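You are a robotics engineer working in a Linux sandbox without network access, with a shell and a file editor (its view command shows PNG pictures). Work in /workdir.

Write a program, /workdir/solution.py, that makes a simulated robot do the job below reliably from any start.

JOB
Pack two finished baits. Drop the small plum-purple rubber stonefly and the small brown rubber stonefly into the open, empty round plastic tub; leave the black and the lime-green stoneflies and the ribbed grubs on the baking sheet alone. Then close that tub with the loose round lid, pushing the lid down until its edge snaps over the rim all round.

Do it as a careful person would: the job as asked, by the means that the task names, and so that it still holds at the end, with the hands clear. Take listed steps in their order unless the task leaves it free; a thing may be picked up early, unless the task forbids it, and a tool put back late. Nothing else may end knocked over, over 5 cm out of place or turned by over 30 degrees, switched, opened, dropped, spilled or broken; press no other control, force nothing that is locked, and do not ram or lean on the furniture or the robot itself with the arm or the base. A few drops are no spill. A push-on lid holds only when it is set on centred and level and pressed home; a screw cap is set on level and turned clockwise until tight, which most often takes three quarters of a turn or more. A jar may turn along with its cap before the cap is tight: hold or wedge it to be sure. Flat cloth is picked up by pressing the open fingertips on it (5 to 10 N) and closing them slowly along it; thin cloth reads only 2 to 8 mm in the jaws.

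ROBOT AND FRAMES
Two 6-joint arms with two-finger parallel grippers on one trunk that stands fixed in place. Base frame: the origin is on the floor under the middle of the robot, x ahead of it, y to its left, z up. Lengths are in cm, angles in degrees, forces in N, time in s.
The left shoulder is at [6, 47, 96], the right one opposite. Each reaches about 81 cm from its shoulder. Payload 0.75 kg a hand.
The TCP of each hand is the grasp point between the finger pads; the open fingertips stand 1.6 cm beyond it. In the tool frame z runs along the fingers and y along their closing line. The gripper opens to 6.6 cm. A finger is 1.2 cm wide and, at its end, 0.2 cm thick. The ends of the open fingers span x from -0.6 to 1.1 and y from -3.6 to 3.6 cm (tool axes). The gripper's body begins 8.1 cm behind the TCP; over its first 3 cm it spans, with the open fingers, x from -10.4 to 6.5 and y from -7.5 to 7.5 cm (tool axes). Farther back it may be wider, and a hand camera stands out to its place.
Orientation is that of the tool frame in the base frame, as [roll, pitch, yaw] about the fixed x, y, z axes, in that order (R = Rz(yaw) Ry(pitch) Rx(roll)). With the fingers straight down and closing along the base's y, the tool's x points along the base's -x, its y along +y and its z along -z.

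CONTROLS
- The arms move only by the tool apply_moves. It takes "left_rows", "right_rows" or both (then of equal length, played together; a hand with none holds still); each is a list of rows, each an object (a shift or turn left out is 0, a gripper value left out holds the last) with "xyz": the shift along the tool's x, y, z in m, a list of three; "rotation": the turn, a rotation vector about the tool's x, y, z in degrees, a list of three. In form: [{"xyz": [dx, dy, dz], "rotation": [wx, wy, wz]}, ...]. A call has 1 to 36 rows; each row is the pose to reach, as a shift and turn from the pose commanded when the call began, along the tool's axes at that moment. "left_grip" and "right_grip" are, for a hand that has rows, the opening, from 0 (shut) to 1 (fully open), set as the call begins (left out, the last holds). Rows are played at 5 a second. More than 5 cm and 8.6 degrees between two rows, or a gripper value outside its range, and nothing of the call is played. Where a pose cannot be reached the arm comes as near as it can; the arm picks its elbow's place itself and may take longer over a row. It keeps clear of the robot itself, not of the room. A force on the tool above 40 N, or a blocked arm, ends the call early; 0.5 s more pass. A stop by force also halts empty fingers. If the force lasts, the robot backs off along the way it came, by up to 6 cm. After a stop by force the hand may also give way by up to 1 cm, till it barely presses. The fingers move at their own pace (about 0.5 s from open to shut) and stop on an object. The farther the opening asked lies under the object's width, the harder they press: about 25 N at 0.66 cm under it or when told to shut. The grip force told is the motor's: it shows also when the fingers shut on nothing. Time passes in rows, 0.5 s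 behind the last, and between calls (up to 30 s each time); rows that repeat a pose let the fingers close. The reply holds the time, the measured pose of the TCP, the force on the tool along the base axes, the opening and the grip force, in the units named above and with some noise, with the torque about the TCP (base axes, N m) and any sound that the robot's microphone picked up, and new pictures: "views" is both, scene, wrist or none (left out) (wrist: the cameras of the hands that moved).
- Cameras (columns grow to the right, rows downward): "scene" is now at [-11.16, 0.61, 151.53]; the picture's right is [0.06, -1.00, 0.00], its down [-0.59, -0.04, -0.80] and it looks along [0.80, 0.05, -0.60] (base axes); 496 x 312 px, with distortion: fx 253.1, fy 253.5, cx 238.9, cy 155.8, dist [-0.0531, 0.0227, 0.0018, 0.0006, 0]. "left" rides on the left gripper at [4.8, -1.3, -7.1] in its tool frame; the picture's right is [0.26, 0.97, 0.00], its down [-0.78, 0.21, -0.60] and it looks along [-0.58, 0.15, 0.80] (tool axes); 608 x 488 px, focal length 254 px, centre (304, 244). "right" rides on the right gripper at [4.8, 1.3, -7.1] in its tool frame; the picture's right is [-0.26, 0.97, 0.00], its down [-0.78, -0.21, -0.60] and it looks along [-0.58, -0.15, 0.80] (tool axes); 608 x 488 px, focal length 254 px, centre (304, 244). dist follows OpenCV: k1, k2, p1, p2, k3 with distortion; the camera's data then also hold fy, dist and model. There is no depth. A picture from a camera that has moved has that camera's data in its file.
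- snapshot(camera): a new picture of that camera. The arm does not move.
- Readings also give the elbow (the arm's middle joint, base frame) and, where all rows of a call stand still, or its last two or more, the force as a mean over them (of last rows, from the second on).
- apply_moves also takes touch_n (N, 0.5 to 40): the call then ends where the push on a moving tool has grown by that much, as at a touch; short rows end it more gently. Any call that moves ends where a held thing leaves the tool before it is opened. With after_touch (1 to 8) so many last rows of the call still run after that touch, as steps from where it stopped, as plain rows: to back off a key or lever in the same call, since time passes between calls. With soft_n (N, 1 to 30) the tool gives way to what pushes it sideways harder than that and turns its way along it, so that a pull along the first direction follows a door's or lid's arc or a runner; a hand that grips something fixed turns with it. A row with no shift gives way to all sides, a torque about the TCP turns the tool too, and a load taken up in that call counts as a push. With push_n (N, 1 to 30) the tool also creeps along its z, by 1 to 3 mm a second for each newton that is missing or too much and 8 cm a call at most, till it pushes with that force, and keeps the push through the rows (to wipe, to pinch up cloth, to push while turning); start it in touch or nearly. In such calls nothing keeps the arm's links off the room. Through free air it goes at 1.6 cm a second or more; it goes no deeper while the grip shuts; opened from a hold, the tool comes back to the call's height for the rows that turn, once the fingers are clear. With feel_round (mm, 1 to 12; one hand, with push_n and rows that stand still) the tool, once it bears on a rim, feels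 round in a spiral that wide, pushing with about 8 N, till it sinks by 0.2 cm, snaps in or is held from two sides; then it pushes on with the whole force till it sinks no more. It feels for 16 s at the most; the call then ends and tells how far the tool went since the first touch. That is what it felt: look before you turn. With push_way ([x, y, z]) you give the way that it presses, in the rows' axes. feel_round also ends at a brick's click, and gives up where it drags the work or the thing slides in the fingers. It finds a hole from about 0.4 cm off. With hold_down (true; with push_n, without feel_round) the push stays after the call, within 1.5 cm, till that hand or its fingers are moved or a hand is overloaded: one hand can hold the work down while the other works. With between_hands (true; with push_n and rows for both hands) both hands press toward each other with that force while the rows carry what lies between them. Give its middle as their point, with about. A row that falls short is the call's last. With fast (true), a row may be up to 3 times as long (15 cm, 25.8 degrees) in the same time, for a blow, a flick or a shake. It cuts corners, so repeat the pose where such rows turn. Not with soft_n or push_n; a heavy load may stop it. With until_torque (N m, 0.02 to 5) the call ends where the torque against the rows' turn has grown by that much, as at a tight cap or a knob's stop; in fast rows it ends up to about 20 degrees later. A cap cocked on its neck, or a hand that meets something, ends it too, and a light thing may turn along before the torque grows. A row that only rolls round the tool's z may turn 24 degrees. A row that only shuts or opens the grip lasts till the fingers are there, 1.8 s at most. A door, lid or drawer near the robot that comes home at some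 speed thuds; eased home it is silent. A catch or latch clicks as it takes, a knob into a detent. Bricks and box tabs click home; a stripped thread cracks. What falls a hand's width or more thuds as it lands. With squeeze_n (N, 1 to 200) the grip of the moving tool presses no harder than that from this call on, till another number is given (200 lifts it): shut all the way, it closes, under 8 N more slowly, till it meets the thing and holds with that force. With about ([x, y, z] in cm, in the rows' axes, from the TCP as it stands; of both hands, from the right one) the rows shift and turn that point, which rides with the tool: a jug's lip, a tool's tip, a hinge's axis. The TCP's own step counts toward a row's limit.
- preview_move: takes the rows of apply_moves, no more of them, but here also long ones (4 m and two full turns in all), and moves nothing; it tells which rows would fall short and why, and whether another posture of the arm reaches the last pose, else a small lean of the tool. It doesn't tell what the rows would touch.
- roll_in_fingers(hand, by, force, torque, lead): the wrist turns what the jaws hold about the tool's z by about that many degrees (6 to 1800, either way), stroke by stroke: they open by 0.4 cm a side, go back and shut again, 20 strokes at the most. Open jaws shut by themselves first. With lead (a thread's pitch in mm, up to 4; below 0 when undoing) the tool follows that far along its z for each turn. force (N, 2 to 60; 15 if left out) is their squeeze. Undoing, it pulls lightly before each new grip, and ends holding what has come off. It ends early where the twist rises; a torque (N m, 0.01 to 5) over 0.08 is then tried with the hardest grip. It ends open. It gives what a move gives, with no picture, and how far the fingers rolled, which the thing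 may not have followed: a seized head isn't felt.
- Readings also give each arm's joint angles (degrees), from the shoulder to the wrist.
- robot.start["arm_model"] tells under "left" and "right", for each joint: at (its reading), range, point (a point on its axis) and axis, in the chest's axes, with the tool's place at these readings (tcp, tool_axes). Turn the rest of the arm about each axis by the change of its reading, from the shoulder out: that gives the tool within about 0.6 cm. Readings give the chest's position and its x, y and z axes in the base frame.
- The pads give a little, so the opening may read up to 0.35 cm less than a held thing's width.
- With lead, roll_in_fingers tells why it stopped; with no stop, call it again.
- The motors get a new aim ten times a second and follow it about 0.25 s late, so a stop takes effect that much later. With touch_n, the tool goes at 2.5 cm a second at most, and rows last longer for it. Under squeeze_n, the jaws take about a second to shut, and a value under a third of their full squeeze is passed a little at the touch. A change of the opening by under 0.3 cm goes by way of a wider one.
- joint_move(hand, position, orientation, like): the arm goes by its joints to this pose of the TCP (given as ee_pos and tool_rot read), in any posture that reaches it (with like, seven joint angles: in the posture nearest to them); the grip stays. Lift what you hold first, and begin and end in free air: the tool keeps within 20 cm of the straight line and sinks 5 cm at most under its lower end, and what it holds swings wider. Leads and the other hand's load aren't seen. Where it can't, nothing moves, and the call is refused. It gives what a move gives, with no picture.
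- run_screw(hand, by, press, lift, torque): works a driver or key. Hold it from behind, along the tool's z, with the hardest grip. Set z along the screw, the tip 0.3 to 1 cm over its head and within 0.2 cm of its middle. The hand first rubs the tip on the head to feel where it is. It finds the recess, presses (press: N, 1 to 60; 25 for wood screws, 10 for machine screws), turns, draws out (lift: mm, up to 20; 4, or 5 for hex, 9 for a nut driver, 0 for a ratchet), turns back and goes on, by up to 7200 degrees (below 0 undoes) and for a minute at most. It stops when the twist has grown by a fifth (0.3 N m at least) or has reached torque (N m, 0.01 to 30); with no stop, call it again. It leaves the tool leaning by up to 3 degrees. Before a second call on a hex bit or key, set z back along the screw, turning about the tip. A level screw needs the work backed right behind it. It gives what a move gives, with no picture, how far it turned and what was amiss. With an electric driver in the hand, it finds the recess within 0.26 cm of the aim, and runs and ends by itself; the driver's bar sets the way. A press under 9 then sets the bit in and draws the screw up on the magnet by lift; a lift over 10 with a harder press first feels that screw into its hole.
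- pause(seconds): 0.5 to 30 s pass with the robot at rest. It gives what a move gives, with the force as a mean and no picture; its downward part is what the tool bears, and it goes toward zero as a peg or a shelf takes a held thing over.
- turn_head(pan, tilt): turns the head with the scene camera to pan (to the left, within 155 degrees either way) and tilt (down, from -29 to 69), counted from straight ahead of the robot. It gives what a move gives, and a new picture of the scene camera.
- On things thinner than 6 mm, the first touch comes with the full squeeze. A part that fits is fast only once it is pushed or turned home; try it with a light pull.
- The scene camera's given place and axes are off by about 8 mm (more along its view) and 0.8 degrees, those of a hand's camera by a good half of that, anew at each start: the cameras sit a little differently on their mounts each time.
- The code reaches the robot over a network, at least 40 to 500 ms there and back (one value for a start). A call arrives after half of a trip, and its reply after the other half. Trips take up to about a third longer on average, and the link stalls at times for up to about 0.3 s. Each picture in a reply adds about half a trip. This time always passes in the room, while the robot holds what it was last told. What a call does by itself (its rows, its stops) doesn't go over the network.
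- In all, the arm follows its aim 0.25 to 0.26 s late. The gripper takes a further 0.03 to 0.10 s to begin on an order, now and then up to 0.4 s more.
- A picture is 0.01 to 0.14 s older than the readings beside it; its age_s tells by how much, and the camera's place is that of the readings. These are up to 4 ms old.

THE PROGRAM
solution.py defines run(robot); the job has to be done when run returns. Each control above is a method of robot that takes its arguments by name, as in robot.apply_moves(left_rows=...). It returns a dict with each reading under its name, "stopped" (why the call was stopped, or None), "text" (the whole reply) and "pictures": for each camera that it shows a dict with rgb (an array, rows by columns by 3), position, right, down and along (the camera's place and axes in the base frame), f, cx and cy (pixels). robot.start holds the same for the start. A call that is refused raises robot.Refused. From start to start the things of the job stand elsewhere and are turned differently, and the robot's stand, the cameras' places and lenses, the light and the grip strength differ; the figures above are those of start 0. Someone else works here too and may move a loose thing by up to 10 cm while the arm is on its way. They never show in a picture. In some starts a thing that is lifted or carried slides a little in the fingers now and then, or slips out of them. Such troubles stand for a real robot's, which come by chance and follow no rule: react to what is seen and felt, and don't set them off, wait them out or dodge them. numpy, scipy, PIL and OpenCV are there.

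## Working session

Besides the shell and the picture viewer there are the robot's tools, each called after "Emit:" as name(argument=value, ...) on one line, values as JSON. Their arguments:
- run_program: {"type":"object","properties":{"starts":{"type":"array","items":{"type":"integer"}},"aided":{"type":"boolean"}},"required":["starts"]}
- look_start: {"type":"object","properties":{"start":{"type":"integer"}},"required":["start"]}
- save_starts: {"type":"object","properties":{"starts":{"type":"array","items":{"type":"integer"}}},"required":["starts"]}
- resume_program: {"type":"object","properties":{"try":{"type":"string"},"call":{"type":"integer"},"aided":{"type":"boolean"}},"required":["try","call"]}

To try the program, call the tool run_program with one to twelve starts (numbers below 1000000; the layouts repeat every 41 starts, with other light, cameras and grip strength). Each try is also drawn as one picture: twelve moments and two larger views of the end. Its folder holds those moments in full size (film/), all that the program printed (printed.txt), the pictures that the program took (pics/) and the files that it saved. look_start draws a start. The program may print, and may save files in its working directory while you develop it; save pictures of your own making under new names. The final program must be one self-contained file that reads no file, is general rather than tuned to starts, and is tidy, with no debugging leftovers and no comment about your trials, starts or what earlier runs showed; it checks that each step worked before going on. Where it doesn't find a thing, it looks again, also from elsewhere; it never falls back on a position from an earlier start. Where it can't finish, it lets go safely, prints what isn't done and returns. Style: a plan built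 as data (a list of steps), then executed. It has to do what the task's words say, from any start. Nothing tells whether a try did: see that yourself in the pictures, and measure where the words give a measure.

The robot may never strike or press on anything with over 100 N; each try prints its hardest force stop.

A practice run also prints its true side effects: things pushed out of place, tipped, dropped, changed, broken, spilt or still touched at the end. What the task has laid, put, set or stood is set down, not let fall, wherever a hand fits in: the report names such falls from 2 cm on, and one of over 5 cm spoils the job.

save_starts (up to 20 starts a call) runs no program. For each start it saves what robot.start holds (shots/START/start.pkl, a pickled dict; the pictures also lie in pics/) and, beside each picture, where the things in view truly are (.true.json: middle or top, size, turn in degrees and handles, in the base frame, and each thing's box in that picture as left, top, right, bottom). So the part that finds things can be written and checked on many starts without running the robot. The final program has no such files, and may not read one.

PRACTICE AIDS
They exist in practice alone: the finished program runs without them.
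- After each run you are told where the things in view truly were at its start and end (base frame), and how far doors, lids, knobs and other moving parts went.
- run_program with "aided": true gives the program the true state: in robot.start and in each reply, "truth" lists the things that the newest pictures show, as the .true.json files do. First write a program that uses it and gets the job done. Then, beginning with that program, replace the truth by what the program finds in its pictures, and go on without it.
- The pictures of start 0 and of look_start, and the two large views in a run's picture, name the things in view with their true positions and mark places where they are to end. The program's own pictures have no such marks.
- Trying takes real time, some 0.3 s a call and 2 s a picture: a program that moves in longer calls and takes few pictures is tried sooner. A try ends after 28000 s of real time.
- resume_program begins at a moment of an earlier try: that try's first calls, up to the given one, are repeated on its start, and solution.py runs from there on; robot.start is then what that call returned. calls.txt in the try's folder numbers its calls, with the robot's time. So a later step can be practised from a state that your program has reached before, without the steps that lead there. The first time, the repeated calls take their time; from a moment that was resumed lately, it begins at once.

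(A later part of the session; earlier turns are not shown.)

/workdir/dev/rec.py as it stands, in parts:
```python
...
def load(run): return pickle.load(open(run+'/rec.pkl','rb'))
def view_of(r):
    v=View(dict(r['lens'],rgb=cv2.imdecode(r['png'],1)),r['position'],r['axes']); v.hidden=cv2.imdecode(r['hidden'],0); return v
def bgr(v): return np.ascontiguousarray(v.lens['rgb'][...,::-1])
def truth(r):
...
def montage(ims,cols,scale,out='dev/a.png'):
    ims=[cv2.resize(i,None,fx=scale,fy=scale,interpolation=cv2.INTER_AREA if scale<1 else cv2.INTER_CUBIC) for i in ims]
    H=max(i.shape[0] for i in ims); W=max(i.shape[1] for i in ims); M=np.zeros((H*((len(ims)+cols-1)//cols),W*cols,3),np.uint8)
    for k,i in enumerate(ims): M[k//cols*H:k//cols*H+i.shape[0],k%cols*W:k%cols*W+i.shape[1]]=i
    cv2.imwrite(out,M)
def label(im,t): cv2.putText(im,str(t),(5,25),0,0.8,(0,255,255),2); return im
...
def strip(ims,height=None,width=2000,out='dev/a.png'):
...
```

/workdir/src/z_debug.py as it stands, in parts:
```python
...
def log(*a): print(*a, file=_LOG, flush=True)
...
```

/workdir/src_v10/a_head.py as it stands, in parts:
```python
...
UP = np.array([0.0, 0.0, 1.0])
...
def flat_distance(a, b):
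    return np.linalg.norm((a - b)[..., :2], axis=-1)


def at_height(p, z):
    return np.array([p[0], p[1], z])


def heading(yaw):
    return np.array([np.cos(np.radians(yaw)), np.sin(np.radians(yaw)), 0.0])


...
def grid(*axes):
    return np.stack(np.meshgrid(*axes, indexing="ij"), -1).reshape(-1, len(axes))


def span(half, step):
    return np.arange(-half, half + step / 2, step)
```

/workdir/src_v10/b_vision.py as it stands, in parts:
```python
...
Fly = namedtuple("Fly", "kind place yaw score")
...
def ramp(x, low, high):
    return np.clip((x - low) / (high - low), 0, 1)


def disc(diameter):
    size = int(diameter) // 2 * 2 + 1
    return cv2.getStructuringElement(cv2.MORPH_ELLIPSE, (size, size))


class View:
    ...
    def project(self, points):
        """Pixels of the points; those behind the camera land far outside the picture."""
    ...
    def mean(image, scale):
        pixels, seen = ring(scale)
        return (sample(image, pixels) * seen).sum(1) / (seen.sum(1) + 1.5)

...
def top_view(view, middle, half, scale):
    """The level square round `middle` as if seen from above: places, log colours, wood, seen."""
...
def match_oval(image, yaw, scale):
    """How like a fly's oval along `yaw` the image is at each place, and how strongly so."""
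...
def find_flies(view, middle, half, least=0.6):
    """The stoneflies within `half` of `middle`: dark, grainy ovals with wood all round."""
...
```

View /workdir/dev/a.png

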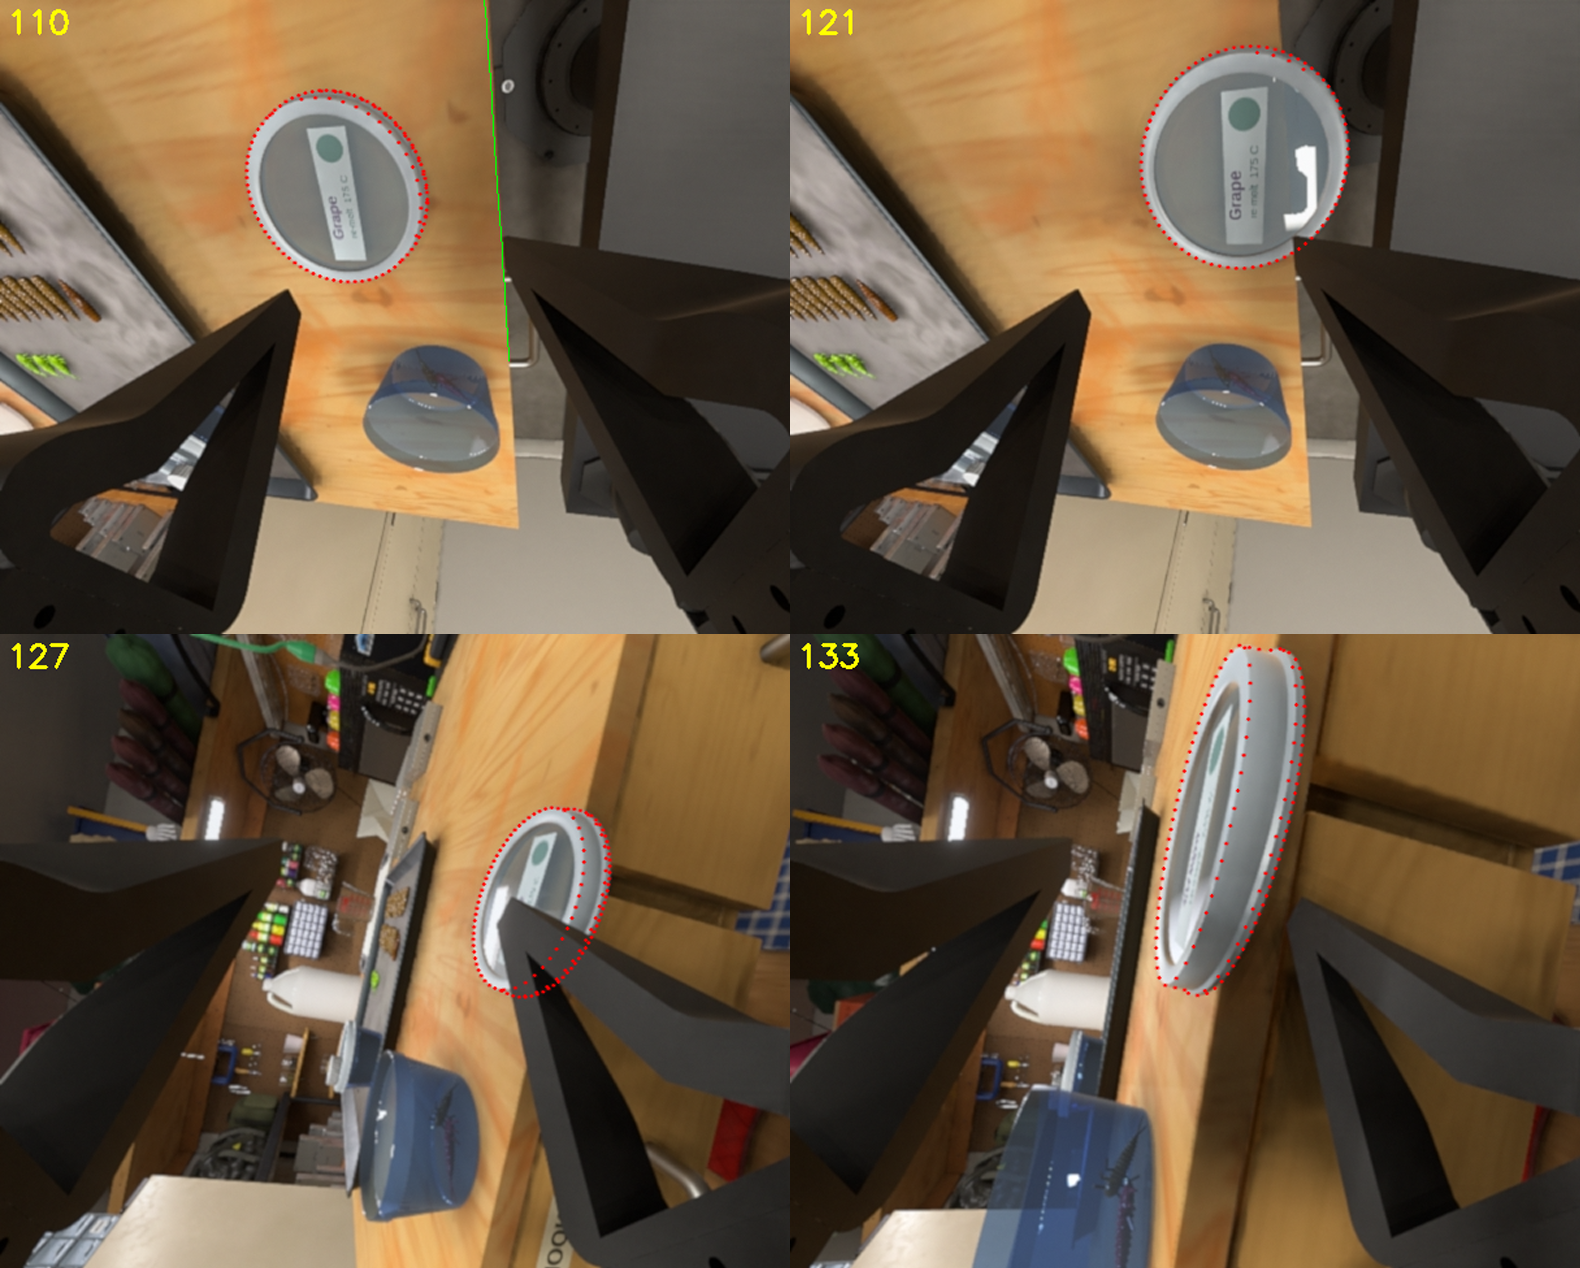

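```bash
cd /workdir && grep -n "find_flies \|TROUBLE\|==" runs/055_start16/log.txt | sed -n 1,60p | cut -c1-150; grep -n "snapshot" runs/055_start16/log.txt | sed -n 6,14p | cut -c1-120; cat dev/t_scenefly.py
```

```text
1:== find the things
14:    find_flies ['plum [40.3 26.2] y20 s0.83'] 1.2s
15:== look into the tub
23:== pick up the plum stonefly
28:    find_flies ['plum [39.4 27.4] y20 s0.86'] 0.8s
33:    find_flies ['plum [39.2 27.2] y20 s0.84'] 0.1s
38:    find_flies ['plum [39.1 27.2] y20 s0.85'] 0.1s
49:== drop the plum stonefly
72:== pick up the brown stonefly
77:    find_flies [] 1.0s
82:    find_flies [] 0.8s
87:    find_flies [] 0.8s
92:    find_flies ['brown [54.8 41.3] y0 s0.64'] 0.7s
97:    find_flies [] 0.1s
98:!! TROUBLE the brown stonefly is no longer where it was
99:== find the things
108:    find_flies [] 0.9s
109:== look into the tub
117:== pick up the plum stonefly
118:== drop the plum stonefly
119:== pick up the brown stonefly
124:    find_flies [] 0.8s
129:    find_flies [] 0.9s
134:    find_flies [] 0.9s
139:    find_flies ['brown [54.7 41.3] y0 s0.62'] 0.8s
144:    find_flies [] 0.1s
145:!! TROUBLE the brown stonefly is no longer where it was
146:== find the things
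155:    find_flies [] 1.1s
156:== look into the tub
164:== pick up the plum stonefly
165:== drop the plum stonefly
166:== pick up the brown stonefly
171:    find_flies [] 0.9s
176:    find_flies [] 0.8s
181:    find_flies [] 0.9s
186:    find_flies [] 0.9s
191:    find_flies [] 0.8s
196:    find_flies [] 0.9s
201:    find_flies [] 0.7s
206:    find_flies [] 0.8s
211:    find_flies [] 0.8s
212:!! TROUBLE the brown stonefly is not to be seen
213:== find the things
222:    find_flies [] 0.8s
223:== look into the tub
231:== pick up the plum stonefly
232:== drop the plum stonefly
233:== pick up the brown stonefly
238:    find_flies [] 1.0s
243:    find_flies [] 0.8s
248:    find_flies [] 0.8s
253:    find_flies ['brown [54.8 41.3] y0 s0.63'] 0.7s
258:    find_flies [] 0.1s
259:!! TROUBLE the brown stonefly is no longer where it was
260:== find the things
269:    find_flies [] 0.8s
270:== look into the tub
278:== pick up the plum stonefly
279:== drop the plum stonefly
67:#32 snapshot left pl[40.6, 16.4, 94.7] y141 tub[40.1, 16.6, 97.0] t0 lid[47.0, 0.0, 94.6] t0
75:#34 snapshot left pl[40.6, 16.4, 94.7] y141 tub[40.1, 16.6, 97.0] t0 lid[47.0, 0.0, 94.6] t0
80:#36 snapshot left pl[40.6, 16.4, 94.7] y141 tub[40.1, 16.6, 97.0] t0 br[54.8, 41.2, 94.3] y-179 lid[47.0, 0.0, 94.6] 
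85:#38 snapshot left pl[40.6, 16.4, 94.7] y141 tub[40.1, 16.6, 97.0] t0 lid[47.0, 0.0, 94.6] t0
90:#40 snapshot left tub[40.1, 16.6, 97.0] t0 br[54.8, 41.2, 94.3] y-179
95:#42 snapshot left tub[40.1, 16.6, 97.0] t0 br[54.8, 41.2, 94.3] y-179 lid[47.0, 0.0, 94.6] t0
112:#46 snapshot left pl[40.6, 16.4, 94.7] y141 tub[40.1, 16.6, 97.0] t0 lid[47.0, 0.0, 94.6] t0
122:#48 snapshot left pl[40.6, 16.4, 94.7] y141 tub[40.1, 16.6, 97.0] t0 lid[47.0, 0.0, 94.6] t0
127:#50 snapshot left pl[40.6, 16.4, 94.7] y141 tub[40.1, 16.6, 97.0] t0 br[54.8, 41.2, 94.3] y-179 lid[47.0, 0.0, 94.6]
import sys; sys.path.insert(0,'dev')
from rec import *
for s in range(30):
    d=pickle.load(open(f'shots/{s}/start.pkl','rb')); T={}
    for c in ['scene','left','right']:
        for t in json.load(open(f'shots/{s}/pics/000_{c}.true.json'))['things']: T[t['name']]=t
    vis={t['name'] for t in json.load(open(f'shots/{s}/pics/000_scene.true.json'))['things'] if 'box' in t}
    t0=time.time(); v=View(d['pictures']['scene']); o=[s]
    for f in find_flies(v,np.array([45,10,BENCH]),40,0.2):
        if f.place[0]<25 and s: continue
        near=[k for k in('plum','brown') if k+' stonefly' in T and np.linalg.norm(f.place-T[k+' stonefly']['centre'])<4.5]
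        o+=[f.kind[0]+'%d'%(f.score*100)+('='+''.join(k[0] for k in near) if near else str(f.place[:2].round()))]
    print(*o,'%.1fs'%(time.time()-t0))
```

```bash
cd /workdir && python3 - <<'E'
import sys; sys.path.insert(0,'dev')
from rec import *
ims=[]
for run,ns in (('runs/055_start16',(36,40,42,44)),('runs/055_start17',None)):
    seen=set()
    for r in load(run):
        if r['f']!='find_flies' or r['n'] in seen: continue
        T=truth(r)
        if ns and r['n'] not in ns: continue
        if not ns and ('brown' not in T or len(seen)>=4 or not r['step'].startswith('pick up the brown')): continue
        seen.add(r['n']); v=view_of(r); im=label(bgr(v),'%s %d'%(run[-2:],r['n']))
        if 'brown' in T: cv2.circle(im,tuple(map(int,v.project(np.array(T['brown']['centre'])))),35,(0,255,0),1)
        ims.append(im)
montage(ims,4,0.8)
E
```

```text
(no output)
```

View /workdir/dev/a.png

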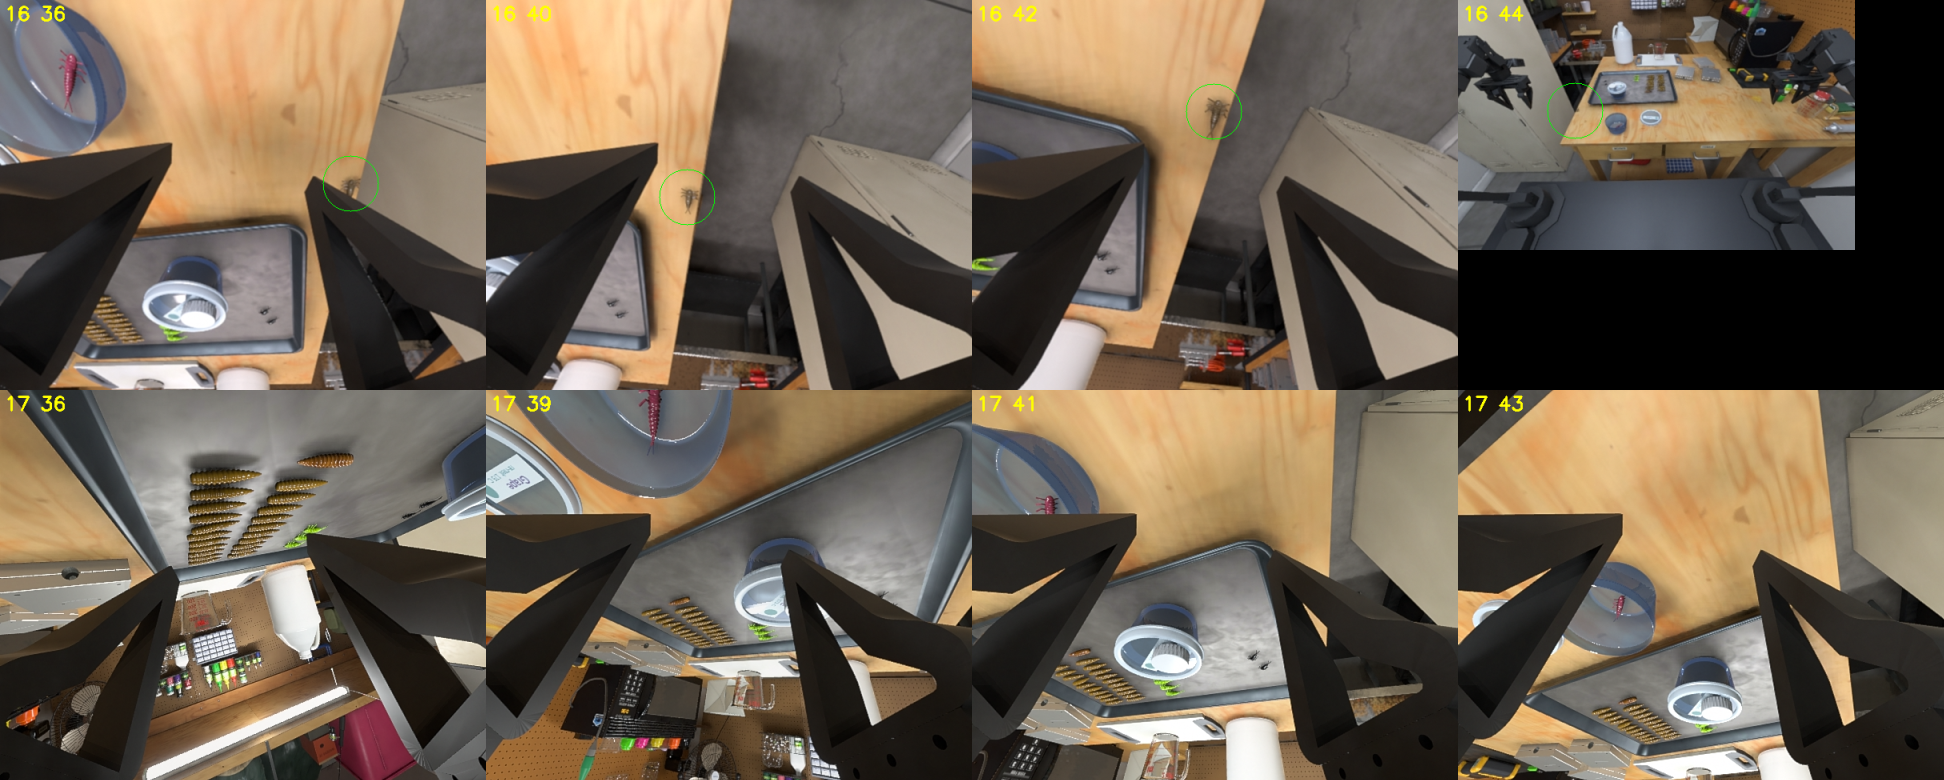

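```bash
cd /workdir && nproc && cat > dev/mk_flyset.py <<'E'
import sys; sys.path.insert(0,'dev')
from rec import *
import glob
S=[]
for run in sorted(glob.glob('runs/*')):
    if not os.path.exists(run+'/rec.pkl'): continue
    try: R=load(run)
    except Exception as e: continue
    for r in R:
        if r.get('f')!='find_flies' or 'png' not in r or not r.get('truth'): continue
        if r['kw'].get('in_tub') or (len(r['args'])>2 and r['args'][2] is True): continue
        S.append(dict(r,run=run[5:]))
print(len(S), len({s['run'] for s in S}), sorted({int(s['run'].split('start')[1]) for s in S}))
pickle.dump(S,open('dev/flyset.pkl','wb'))
E
python3 dev/mk_flyset.py; ls -la dev/flyset.pkl
```

```text
2
468 74 [0, 1, 2, 3, 4, 5, 6, 7, 8, 9, 10, 11, 12, 13, 14, 15, 16, 17, 18, 19, 20, 21, 22, 23, 24, 25, 43]
-rw-r--r-- 1 agent agent 152238478 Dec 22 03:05 dev/flyset.pkl
```

```bash
cd /workdir && cat > dev/nf.py <<'E'
def find_flies2(view, middle, half, least=0.6, dbg=None):
    scale, yaws = min(10, 150 / half), np.arange(0, 180, 10)
    places, top, wood, seen = top_view(view, middle + 0.4 * UP, half + 2, scale)
    def closed(image):
        return cv2.morphologyEx(image, cv2.MORPH_CLOSE, disc(2.6 * scale))
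    light = top[..., :2].mean(2) * seen
    dark = (closed(light) - light) * closed(wood * seen)
    detail = dark - cv2.GaussianBlur(dark, (0, 0), scale / 5)
    likeness, depth = np.stack([match_oval(dark * seen, yaw, scale) for yaw in yaws], 1)
    scores = likeness * ramp(depth, 0.05, 0.35)
    best, flies = scores.max(0) * (seen & (flat_distance(places, middle) < half)), []
    for row, column in np.argwhere((best > least) & (best == cv2.dilate(best, disc(3 * scale)))):
        place = at_height(places[row, column], middle[2])
        away = flat_distance(places, place)
        core, ring = seen & (away < 0.5), seen & (abs(away - 1.7) < 0.3)
        grain=detail[seen & (away < 1)].std()
        score = best[row, column] * ramp(grain, 0.005, 0.045)
        rw=wood[ring].mean(); bright=(ring & (wood>0.5) & (light>np.log(0.55*view.wood_value))).sum()/max(ring.sum(),1)
        if not (ring & (wood>0.5)).any(): continue
        red, green, blue = np.median(top[ring & (wood > 0.5)], axis=0) - top[core].mean(0)
        kind = "plum" if green - (red + blue) / 2 > 0.22 * green else "brown"
        far=seen&(abs(away-3.0)<0.5)
        flies.append((Fly(kind, place, yaws[scores[:, row, column].argmax()], score),dict(like=best[row,column],grain=grain,ring=rw,bright=bright,seen=seen[away<2].mean(),far=wood[far].mean(),pl=(green-(red+blue)/2)/green,depth=depth[:,row,column].max())))
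    return flies
E
cat > dev/t_nf.py <<'E'
import sys; sys.path.insert(0,'dev')
from rec import *
from multiprocessing import Pool
exec(open('dev/nf.py').read())
S=pickle.load(open('dev/flyset.pkl','rb'))
def one(k):
    r=S[k]; v=view_of(r); mid,half=r['args'][:2]; scene=r['lens'].get('dist') is not None
    T={n:np.array(t['centre']) for n,t in truth(r).items() if n in('plum','brown') and t['centre'][2]<94.6}
    new=find_flies2(v,mid,half,0.35); old=find_flies(v,mid,half,0.35)
    return dict(k=k,run=r['run'],n=r['n'],scene=scene,T=T,mid=mid,half=half,new=[(tuple(f),d) for f,d in new],old=[tuple(f) for f in old],yaw={n:t.get('yaw') for n,t in truth(r).items()})
if __name__=='__main__':
    cv2.setNumThreads(1)
    with Pool(2) as p: O=p.map(one,range(len(S)),8)
    pickle.dump(O,open('dev/nf_out.pkl','wb'))
E
time OMP_NUM_THREADS=1 python3 dev/t_nf.py
cat > dev/t_nf2.py <<'E'
import pickle,sys,numpy as np
np.set_printoptions(precision=2,suppress=True,linewidth=200)
O=pickle.load(open('dev/nf_out.pkl','rb')); scene=sys.argv[1]=='scene'
TP=[];FP=[];MISS=[]
for o in O:
    if o['scene']!=scene: continue
    used=set()
    for n,c in o['T'].items():
        if np.linalg.norm((c-o['mid'])[:2])>o['half']+(0 if o['half']>5 else 3): continue
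        near=[(i,f,d) for i,(f,d) in enumerate(o['new']) if np.linalg.norm((f[1]-c)[:2])<4]
        old=max([f[3] for f in o['old'] if np.linalg.norm((f[1]-c)[:2])<4],default=0)
        if near:
            i,f,d=max(near,key=lambda x:x[1][3]); used.add(i); TP.append((f[3],old,n,f[0],o['run'],o['n'],o['k'],d,(f[2]-o['yaw'][n]+90)%180-90))
        else: MISS.append((o['run'],o['n'],o['k'],n,round(old,2)))
    for i,(f,d) in enumerate(o['new']):
        if i not in used and (f[1][0]>24 or not scene): FP.append((f[3],f[0],o['run'],o['n'],o['k'],f[1][:2].round(),d))
fmt=lambda d:' '.join('%s%.2f'%(k[:2],x) for k,x in d.items())
print('TP',len(TP),'FP',len(FP),'MISS',len(MISS),MISS[:30])
print('new pct',np.percentile([t[0] for t in TP],[2,10,50,90]),'old',np.percentile([t[1] for t in TP],[2,10,50,90]))
print('kind wrong',[(t[4],t[5],t[2],round(t[7]['pl'],2)) for t in TP if t[2]!=t[3]][:20])
for k in('plum','brown'): print(k,'pl',np.percentile([t[7]['pl'] for t in TP if t[2]==k],[0,5,50,95,100]))
print('yaw err',np.percentile([abs(t[8]) for t in TP],[50,90,98,100]))
for t in sorted(TP,key=lambda t:t[0])[:14]: print('TP %.2f old %.2f'%t[:2],*t[2:7],fmt(t[7]))
for t in sorted(TP,key=lambda t:t[7]['ring'])[:6]: print('TPr %.2f old %.2f'%t[:2],*t[2:7],fmt(t[7]))
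FP=[t for t in FP if t[6]['ring']>float(sys.argv[2]) and t[6]['seen']>0.7]
for t in sorted(FP,key=lambda t:-t[0])[:25]: print('FP %.2f'%t[0],*t[1:6],fmt(t[6]))
E
python3 dev/t_nf2.py hand 0.55
```

```text
TP 264 FP 236 MISS 17 [('011_start1', 18, 5, 'brown', 0), ('022_start7', 16, 26, 'plum', 0), ('028_start0', 26, 45, 'brown', 0), ('028_start0', 49, 49, 'brown', 0), ('028_start0', 72, 53, 'brown', 0), ('028_start0', 95, 57, 'brown', 0), ('028_start2', 10, 61, 'brown', 0), ('029_start5', 12, 122, 'brown', 0), ('029_start5', 15, 123, 'brown', 0), ('055_start17', 43, 322, 'brown', 0), ('055_start17', 67, 332, 'brown', 0), ('055_start17', 91, 342, 'brown', 0), ('055_start17', 115, 352, 'brown', 0), ('055_start17', 139, 362, 'brown', 0), ('055_start20', 14, 387, 'plum', 0), ('055_start20', 26, 390, 'brown', 0), ('055_start20', 30, 391, 'brown', 0)]
new pct [0.73 0.77 0.84 0.89] old [0.12 0.72 0.83 0.88]
kind wrong []
plum pl [0.23 0.39 0.51 0.61 0.66]
brown pl [-0.01 -0.    0.03  0.06  0.11]
yaw err [ 4.   10.   17.74 84.  ]
TP 0.48 old 0.47 brown brown 011_start1 14 4 li0.48 gr0.05 ri1.00 br0.94 se0.98 fa1.00 pl0.02 de0.33
TP 0.62 old 0.54 plum plum 011_start1 18 5 li0.62 gr0.09 ri0.94 br0.11 se0.82 fa1.00 pl0.23 de0.34
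TP 0.71 old 0.70 brown brown 022_start7 33 30 li0.71 gr0.08 ri1.00 br0.96 se1.00 fa0.95 pl0.01 de0.40
TP 0.72 old 0.69 plum plum 029_start1 15 108 li0.72 gr0.06 ri0.99 br0.60 se1.00 fa1.00 pl0.65 de0.36
TP 0.73 old 0.70 plum plum 011_start1 14 4 li0.73 gr0.06 ri0.99 br0.56 se1.00 fa1.00 pl0.66 de0.35
TP 0.73 old 0.70 plum plum 029_start7 16 146 li0.73 gr0.08 ri1.00 br0.92 se1.00 fa1.00 pl0.61 de0.48
TP 0.73 old 0.65 brown brown 022_start2 18 15 li0.73 gr0.28 ri0.79 br0.23 se0.78 fa0.72 pl0.03 de0.59
TP 0.73 old 0.71 plum plum 028_start7 46 81 li0.73 gr0.08 ri1.00 br0.91 se1.00 fa1.00 pl0.56 de0.52
TP 0.73 old 0.71 brown brown 022_start7 75 39 li0.73 gr0.11 ri0.96 br0.81 se0.81 fa0.98 pl0.01 de0.58
TP 0.73 old 0.72 plum plum 029_start7 45 150 li0.73 gr0.08 ri1.00 br0.91 se1.00 fa1.00 pl0.57 de0.52
TP 0.74 old 0.73 brown brown 055_start19 39 383 li0.74 gr0.06 ri1.00 br0.97 se0.99 fa1.00 pl0.03 de0.50
TP 0.74 old 0.74 brown brown 022_start7 30 29 li0.74 gr0.08 ri1.00 br1.00 se1.00 fa0.96 pl0.06 de0.45
TP 0.74 old 0.73 brown brown 029_start1 39 111 li0.74 gr0.07 ri1.00 br0.98 se0.97 fa1.00 pl0.03 de0.56
TP 0.74 old 0.71 plum plum 028_start7 16 77 li0.74 gr0.07 ri1.00 br0.93 se1.00 fa1.00 pl0.61 de0.46
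TPr 0.74 old 0.58 brown brown 022_start2 24 16 li0.74 gr0.06 ri0.59 br0.21 se0.84 fa0.60 pl0.00 de0.45
TPr 0.82 old 0.00 brown brown 055_start16 92 308 li0.82 gr0.06 ri0.73 br0.67 se1.00 fa0.62 pl0.03 de0.36
TPr 0.84 old 0.00 brown brown 055_start16 42 286 li0.84 gr0.06 ri0.73 br0.66 se1.00 fa0.62 pl0.03 de0.39
TPr 0.84 old 0.00 brown brown 055_start16 106 314 li0.84 gr0.05 ri0.73 br0.66 se1.00 fa0.62 pl0.04 de0.37
TPr 0.84 old 0.00 brown brown 055_start16 56 292 li0.84 gr0.06 ri0.73 br0.66 se1.00 fa0.62 pl0.04 de0.39
TPr 0.85 old 0.00 brown brown 055_start16 78 302 li0.85 gr0.07 ri0.74 br0.69 se1.00 fa0.64 pl0.03 de0.49
FP 0.89 brown 055_start17 36 319 [ 68. -18.] li0.89 gr0.11 ri0.60 br0.33 se1.00 fa0.31 pl-0.12 de0.97
FP 0.87 brown 055_start17 36 319 [ 70. -18.] li0.87 gr0.11 ri0.59 br0.34 se1.00 fa0.46 pl-0.18 de1.00
FP 0.86 brown 055_start24 35 448 [53.  8.] li0.86 gr0.06 ri0.63 br0.44 se1.00 fa0.62 pl0.01 de0.49
FP 0.83 brown 055_start17 36 319 [ 72. -18.] li0.83 gr0.16 ri0.64 br0.36 se1.00 fa0.45 pl-0.35 de0.98
FP 0.82 brown 055_start17 36 319 [ 74. -18.] li0.82 gr0.13 ri0.80 br0.51 se1.00 fa0.49 pl-0.31 de0.99
FP 0.81 brown 055_start17 36 319 [ 78. -16.] li0.81 gr0.12 ri0.67 br0.42 se1.00 fa0.57 pl-0.52 de0.79
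FP 0.81 brown 055_start17 36 319 [ 80. -16.] li0.81 gr0.11 ri0.66 br0.44 se1.00 fa0.60 pl-0.44 de0.71
FP 0.81 brown 055_start17 36 319 [ 68. -11.] li0.81 gr0.12 ri0.62 br0.36 se1.00 fa0.34 pl-0.22 de0.89
FP 0.80 brown 055_start17 36 319 [ 83. -16.] li0.80 gr0.10 ri0.64 br0.46 se1.00 fa0.67 pl-0.19 de0.68
FP 0.78 brown 055_start17 36 319 [ 76. -17.] li0.78 gr0.12 ri0.69 br0.39 se1.00 fa0.49 pl-0.34 de0.73
FP 0.78 brown 055_start17 36 319 [ 72. -12.] li0.78 gr0.13 ri0.67 br0.35 se1.00 fa0.51 pl-0.52 de0.80
FP 0.77 brown 055_start20 9 385 [53. 17.] li0.77 gr0.04 ri0.58 br0.36 se1.00 fa0.53 pl0.02 de0.35
FP 0.76 brown 011_start1 9 3 [53. 14.] li0.76 gr0.06 ri0.55 br0.38 se1.00 fa0.53 pl0.05 de0.40
FP 0.76 brown 055_start17 36 319 [ 74. -12.] li0.76 gr0.12 ri0.76 br0.43 se1.00 fa0.52 pl-0.63 de0.71
FP 0.76 brown 055_start17 36 319 [ 76. -12.] li0.76 gr0.13 ri0.66 br0.38 se1.00 fa0.55 pl-0.39 de0.73
FP 0.76 brown 028_start2 10 61 [58. 21.] li0.76 gr0.07 ri0.59 br0.42 se1.00 fa0.58 pl0.04 de0.38
FP 0.76 brown 030_start8 9 192 [62. 17.] li0.76 gr0.06 ri0.60 br0.34 se1.00 fa0.56 pl-0.01 de0.41
FP 0.76 brown 055_start17 36 319 [ 80. -12.] li0.76 gr0.11 ri0.60 br0.47 se1.00 fa0.61 pl-0.34 de0.71
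FP 0.75 brown 055_start17 36 319 [ 70. -12.] li0.75 gr0.14 ri0.60 br0.32 se1.00 fa0.49 pl-0.38 de0.81
FP 0.75 brown 055_start17 36 319 [ 82. -16.] li0.75 gr0.11 ri0.68 br0.48 se1.00 fa0.63 pl-0.12 de0.61
FP 0.75 brown 029_start6 10 132 [52. 18.] li0.76 gr0.04 ri0.55 br0.39 se1.00 fa0.52 pl-0.01 de0.36
FP 0.74 brown 011_start1 9 3 [53.  9.] li0.74 gr0.06 ri0.56 br0.43 se1.00 fa0.53 pl0.03 de0.44
FP 0.74 brown 055_start17 39 320 [53. 10.] li0.74 gr0.08 ri0.58 br0.44 se1.00 fa0.55 pl0.02 de0.46
FP 0.74 brown 055_start17 36 319 [ 78. -12.] li0.74 gr0.12 ri0.63 br0.39 se1.00 fa0.58 pl-0.44 de0.61
FP 0.73 brown 055_start17 111 350 [53. 10.] li0.73 gr0.09 ri0.57 br0.44 se1.00 fa0.54 pl0.02 de0.47
real	5m41.388s
user	10m34.539s
sys	0m32.582s
```

```bash
cd /workdir && cat > dev/t_nf3.py <<'E'
import sys; sys.path.insert(0,'dev')
from rec import *
S=pickle.load(open('dev/flyset.pkl','rb')); ims=[]
for a in sys.argv[1:]:
    k,x,y=a.split(','); r=S[int(k)]; v=view_of(r); c=np.array([float(x),float(y),r['args'][0][2]+0.4]); scale=10
    places,top,wood,seen=top_view(v,c,6,scale)
    closed=lambda im:cv2.morphologyEx(im,cv2.MORPH_CLOSE,disc(2.6*scale))
    light=top[...,:2].mean(2)*seen; dark=(closed(light)-light)*closed(wood*seen)
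    col=np.clip(np.exp(top)-5,0,255).astype(np.uint8)[...,::-1]
    g=lambda x:cv2.cvtColor(np.clip(x*255,0,255).astype(np.uint8),cv2.COLOR_GRAY2BGR)
    ims.append(cv2.resize(np.vstack([col,g(wood*seen),g(dark)]),None,fx=2,fy=2))
strip(ims)
E
python3 dev/t_nf3.py 448,53,8 385,53,17 3,53,14 319,68,-18 319,76,-17 286,54,41 16,0,0 320,53,10 2>&1 | tail -3; python3 - <<'E'
import pickle
O=pickle.load(open('/workdir/dev/nf_out.pkl','rb'))
for k in (16,15,5,26,45,61,122,322,387,390): print(k,O[k]['run'],O[k]['T'],O[k]['mid'].round(1),O[k]['half'])
E
```

```text
16 022_start2 {'plum': array([52.5, 27. , 94.3]), 'brown': array([42.5, 29.9, 94.3])} [42.1 29.6 94.5] 4
15 022_start2 {'plum': array([52.5, 27. , 94.3]), 'brown': array([42.5, 29.9, 94.3])} [41.9 28.8 94.2] 4
5 011_start1 {'plum': array([48. , 14.9, 94.3]), 'brown': array([45.3, 20.6, 94.3])} [47.2 14.8 94.2] 4
26 022_start7 {'plum': array([44.5,  4.1, 94.3]), 'brown': array([55.9, 13.7, 94.3])} [49.8  8.2 94. ] 5
45 028_start0 {'plum': array([48.5,  9.4, 94.3]), 'brown': array([36.6, 15.2, 94.3])} [48.7  9.8 94. ] 14
61 028_start2 {'plum': array([52.5, 27. , 94.3]), 'brown': array([42.5, 29.9, 94.3])} [50.1 27.1 94. ] 14
122 029_start5 {'plum': array([41.5, 26. , 94.3]), 'brown': array([46.3, 28.4, 94.3])} [41.4 26.9 94. ] 3.0
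322 055_start17 {'brown': array([26.5, 19.9, 94.3])} [36.8 21.6 94. ] 14
387 055_start20 {'plum': array([45.4, 26. , 94.3]), 'brown': array([41.6, 28.6, 94.3])} [42.3 22.2 94. ] 3.0
390 055_start20 {'plum': array([45.4, 26. , 94.3]), 'brown': array([41.6, 28.6, 94.3])} [45.7 27.2 94. ] 3.0
```

View /workdir/dev/a.png

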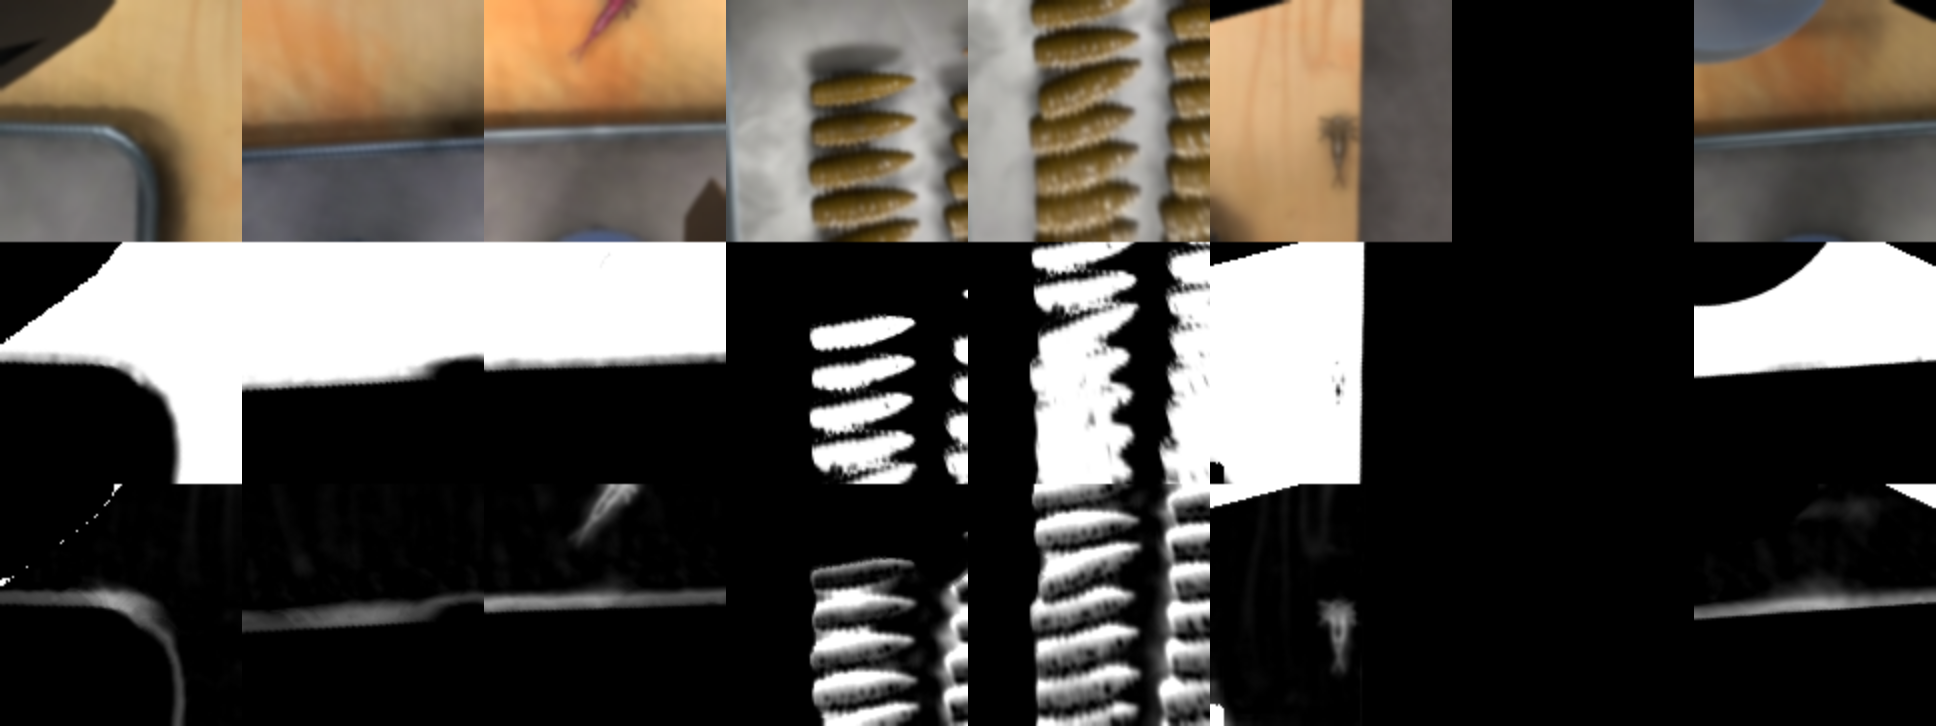

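```bash
cd /workdir && cat > dev/t_nf4.py <<'E'
import sys; sys.path.insert(0,'dev')
from rec import *
S=pickle.load(open('dev/flyset.pkl','rb')); O=pickle.load(open('dev/nf_out.pkl','rb')); out=[]
for o in O:
    C=[(f,d) for f,d in o['new'] if d['ring']>0.45 and d['seen']>0.7 and f[3]>(0.4 if o['scene'] else 0.5) and (f[1][0]>22 or not o['scene'])]
    if not C: continue
    v=view_of(S[o['k']]); scale=min(10,150/o['half'])
    for f,d in C:
        true=[n for n,c in o['T'].items() if np.linalg.norm((f[1]-c)[:2])<4 and f[3]==max(g[3] for g,_ in o['new'] if np.linalg.norm((g[1]-c)[:2])<4)]
        places,top,wood,seen=top_view(v,f[1]+0.4*UP,6,scale)
        out.append(dict(scene=o['scene'],true=true,f=f,d=d,k=o['k'],run=o['run'],n=o['n'],scale=scale,top=top,wood=wood,seen=seen))
pickle.dump(out,open('dev/nf_cands.pkl','wb')); print(len(out))
E
time python3 dev/t_nf4.py
cat > dev/t_nf5.py <<'E'
import sys; sys.path.insert(0,'dev')
from rec import *
C=[c for c in pickle.load(open('dev/nf_cands.pkl','rb')) if c['scene']==(sys.argv[1]=='scene')]
for c in C:
    scale,top,wood,seen=c['scale'],c['top'],c['wood'],c['seen']; ax=span(6,1/scale); P=grid(ax,ax,[0.0]).reshape(len(ax),-1,3)
    closed=lambda im:cv2.morphologyEx(im,cv2.MORPH_CLOSE,disc(2.6*scale))
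    light=top[...,:2].mean(2)*seen; dark=(closed(light)-light)*closed(wood*seen)
    away=np.hypot(P[...,0],P[...,1]); core=dark[seen&(away<0.5)].mean(); ring=seen&(abs(away-1.8)<0.3)
    bare=(wood*(dark<0.5*core))[ring].mean()
    ends=min((dark*seen)[flat_distance(P,s*2.6*heading(c['f'][2]))<0.7].max() for s in(-1,1))/core
    c['x']=(c['f'][3],bare,ends,core)
T=[c for c in C if c['true']]; F=[c for c in C if not c['true']]
print(len(T),len(F))
sh=lambda t,c:print(t,c['run'],c['n'],c['k'],c['f'][0],c['f'][1][:2].round(),'score %.2f bare %.2f ends %.2f core %.2f'%c['x'],'ring %.2f'%c['d']['ring'])
for c in sorted(T,key=lambda c:c['x'][1])[:8]: sh('Tb',c)
for c in sorted(T,key=lambda c:-c['x'][2])[:5]: sh('Te',c)
for c in sorted(F,key=lambda c:-c['x'][1])[:int(sys.argv[2])]: sh('F',c)
E
python3 dev/t_nf5.py hand 22
```

```text
1915
268 99
Tb 022_start2 24 16 brown [43. 31.] score 0.74 bare 0.38 ends 0.22 core 0.56 ring 0.59
Tb 055_start16 92 308 brown [55. 41.] score 0.82 bare 0.68 ends 0.01 core 0.39 ring 0.73
Tb 055_start16 42 286 brown [55. 41.] score 0.84 bare 0.68 ends 0.01 core 0.43 ring 0.73
Tb 055_start16 106 314 brown [55. 41.] score 0.84 bare 0.69 ends 0.01 core 0.41 ring 0.73
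Tb 055_start16 56 292 brown [55. 41.] score 0.84 bare 0.69 ends 0.04 core 0.42 ring 0.73
Tb 022_start2 18 15 brown [42. 30.] score 0.73 bare 0.71 ends 0.29 core 0.73 ring 0.79
Tb 055_start16 78 302 brown [55. 41.] score 0.85 bare 0.71 ends 0.01 core 0.53 ring 0.74
Tb 055_start16 64 295 brown [54. 41.] score 0.64 bare 0.73 ends 0.06 core 0.40 ring 0.77
Te 030_start10 42 181 brown [38.  9.] score 0.81 bare 0.96 ends 0.46 core 0.67 ring 0.98
Te 022_start7 69 38 brown [60. 14.] score 0.79 bare 0.88 ends 0.44 core 0.87 ring 0.92
Te 055_start20 30 391 plum [46. 27.] score 0.83 bare 0.96 ends 0.41 core 0.77 ring 1.00
Te 030_start7 42 189 brown [50.  8.] score 0.83 bare 0.97 ends 0.40 core 0.80 ring 0.99
Te 028_start2 15 63 plum [53. 27.] score 0.80 bare 0.96 ends 0.36 core 0.71 ring 1.00
F 022_start7 75 39 brown [58. 14.] score 0.51 bare 0.90 ends 0.15 core 0.52 ring 0.96
F 022_start2 24 16 brown [42. 29.] score 0.62 bare 0.76 ends 0.15 core 0.58 ring 0.98
F 055_start16 72 299 brown [31. 13.] score 0.63 bare 0.57 ends 0.13 core 0.42 ring 0.59
F 055_start24 35 448 brown [53.  8.] score 0.86 bare 0.54 ends 0.34 core 0.55 ring 0.63
F 029_start5 50 128 brown [52. 24.] score 0.72 bare 0.53 ends 0.36 core 0.35 ring 0.60
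F 055_start16 98 310 brown [59. 19.] score 0.63 bare 0.52 ends 0.67 core 0.39 ring 0.64
F 055_start16 62 294 brown [59. 19.] score 0.61 bare 0.51 ends 0.69 core 0.38 ring 0.63
F 055_start16 84 304 brown [59. 19.] score 0.53 bare 0.51 ends 0.00 core 0.36 ring 0.61
F 029_start6 51 139 brown [25. 20.] score 0.80 bare 0.51 ends 0.79 core 0.68 ring 0.50
F 028_start2 10 61 brown [58. 21.] score 0.76 bare 0.49 ends 0.53 core 0.44 ring 0.59
F 055_start17 36 319 brown [ 74. -18.] score 0.82 bare 0.47 ends 0.00 core 1.14 ring 0.80
F 055_start17 39 320 brown [53. 10.] score 0.74 bare 0.46 ends 1.04 core 0.53 ring 0.58
F 029_start4 10 113 brown [53. 15.] score 0.66 bare 0.46 ends 0.97 core 0.33 ring 0.58
F 030_start10 36 179 brown [30. -2.] score 0.65 bare 0.46 ends 0.06 core 0.38 ring 0.49
F 055_start17 65 331 brown [53. 20.] score 0.70 bare 0.46 ends 1.11 core 0.37 ring 0.56
F 055_start17 113 351 brown [53. 20.] score 0.71 bare 0.46 ends 1.15 core 0.37 ring 0.56
F 055_start20 24 389 brown [53. 25.] score 0.72 bare 0.46 ends 1.00 core 0.38 ring 0.57
F 029_start1 10 106 brown [53.  9.] score 0.71 bare 0.46 ends 1.01 core 0.36 ring 0.54
F 029_start1 10 106 brown [53. 15.] score 0.63 bare 0.45 ends 0.95 core 0.31 ring 0.55
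F 028_start0 26 45 brown [60. 18.] score 0.58 bare 0.45 ends 0.00 core 0.42 ring 0.58
F 055_start17 111 350 brown [54.  1.] score 0.52 bare 0.45 ends 1.50 core 0.29 ring 0.56
F 055_start16 50 289 brown [59. 32.] score 0.54 bare 0.45 ends 0.69 core 0.41 ring 0.56
real	0m24.230s
user	0m23.429s
sys	0m0.987s
```

```bash
cd /workdir && cat >> dev/t_nf5.py <<'E'
if sys.argv[1]=='scene':
    O={o['k']:o for o in pickle.load(open('dev/nf_out.pkl','rb')) if o['scene']}; done=set()
    for k,o in O.items():
        key=(o['run'].split('start')[1],tuple(map(lambda x:tuple(x.round()),o['T'].values())))
        if key in done or not o['T']: continue
        done.add(key)
        L=sorted([(c['x'][0]*ramp(c['x'][1],0.45,0.65),c) for c in C if c['k']==k and flat_distance(c['f'][1],o['mid'])<32],key=lambda x:-x[0])
        old={n:max([f[3] for f in o['old'] if np.linalg.norm((f[1]-c)[:2])<4],default=0) for n,c in o['T'].items()}
        print(o['run'],o['n'],'old',*['%s%.2f'%(n[0],s) for n,s in old.items()],'|',*['%s%d%s'%(c['f'][0][0],100*s,'='+c['true'][0][0] if c['true'] else '') for s,c in L if s>0.35][:8])
E
python3 dev/t_nf5.py scene 0 | tail -n +15
```

```text
010_start1 5 old p0.87 b0.86 | p88=p b87=b b84 b63
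022_start2 5 old p0.89 b0.88 | p88=p b87=b b67 b64 b48
022_start2 40 old p0.86 b0.69 | p86=p b70=b b67 b65 b48 p41 p41
022_start7 5 old p0.74 b0.62 | p77=p b75 b72 b67 b64 b63=b p50 p35
022_start7 21 old p0.80 b0.66 | p83=p b76 b72=b b72 b66 b65 p52 p36
022_start7 52 old p0.80 b0.71 | p83=p b76=b b76 b72 b68 b65 p54 p36
028_start0 5 old p0.71 b0.88 | b87=b b78 b76 b76 b74 p73=p b70 b69
028_start0 20 old p0.90 b0.88 | b92=p b87=b b78 b77 b76 b72 b70 b68
028_start3 5 old p0.52 b0.75 | b81=b b81 b69 p52=p
029_start4 5 old b0.73 | b74=b b64 p51
029_start5 5 old p0.88 b0.86 | p90=p b86=b b68 b68
029_start5 20 old p0.93 b0.86 | p93=p b87=b b69
029_start6 5 old p0.90 b0.87 | p91=p b87=b b66 b47
029_start6 20 old p0.90 | p90=p b88 b67 b54 b40
030_start10 5 old p0.89 b0.89 | p89=p b88=b b82 b80 b79 b75
030_start8 5 old p0.51 b0.59 | b72 b71 b59=b p54=p
031_start7 100 old p0.80 | p82=p b76 b72 b67 b62 b56 p51 p36
035_start9 5 old p0.00 b0.83 | b90=b b65 b63 b53 p43
040_start11 5 old p0.79 b0.90 | b89=b p84=p b70 b64
040_start43 5 old p0.90 b0.66 | p89=p b72 b67=b b67 p51 p50 b46
041_start8 68 old p0.00 | b74 b70 b62 b55 p44
046_start12 5 old p0.87 b0.86 | p86=p b85=b b60 b43
046_start13 5 old p0.90 b0.90 | b90=b p90=p
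046_start14 5 old p0.90 b0.84 | p90=p b83=b b37
046_start15 5 old p0.00 b0.48 | b55 b48=b b43
055_start16 5 old p0.83 b0.00 | p84=p b64 p54
055_start16 44 old b0.00 | b64 p51
055_start17 7 old p0.55 b0.37 | b74 b56=p b55=b
055_start17 59 old b0.00 | b59 b54=b
055_start18 7 old p0.88 | p88=p b79 b78 b58 b52
055_start19 5 old p0.88 b0.85 | p88=p b86=b b60 b54
055_start20 5 old p0.91 b0.81 | p90=p b86=b b64
055_start20 19 old p0.91 b0.82 | p91=p b86=b b63
055_start21 5 old b0.88 | b89=b b77
055_start21 23 old p0.00 b0.88 | b88=b b77
055_start21 68 old b0.82 | b83=b b77
055_start22 5 old p0.49 b0.87 | b87=b p51=p
055_start22 48 old b0.86 | b87=b b66 b46
055_start23 7 old p0.90 b0.61 | p90=p b81 b63=b
055_start23 23 old p0.62 b0.61 | b79 p65=p b63=b
055_start24 5 old p0.89 b0.87 | p88=p b86=b b76 b76 b58
055_start24 46 old b0.87 | b88 b87=b b78 b75
055_start25 5 old p0.90 b0.89 | p91=p b88=b b64 b43
055_start25 19 old p0.89 b0.87 | p88=p b86=b b69 b45
```

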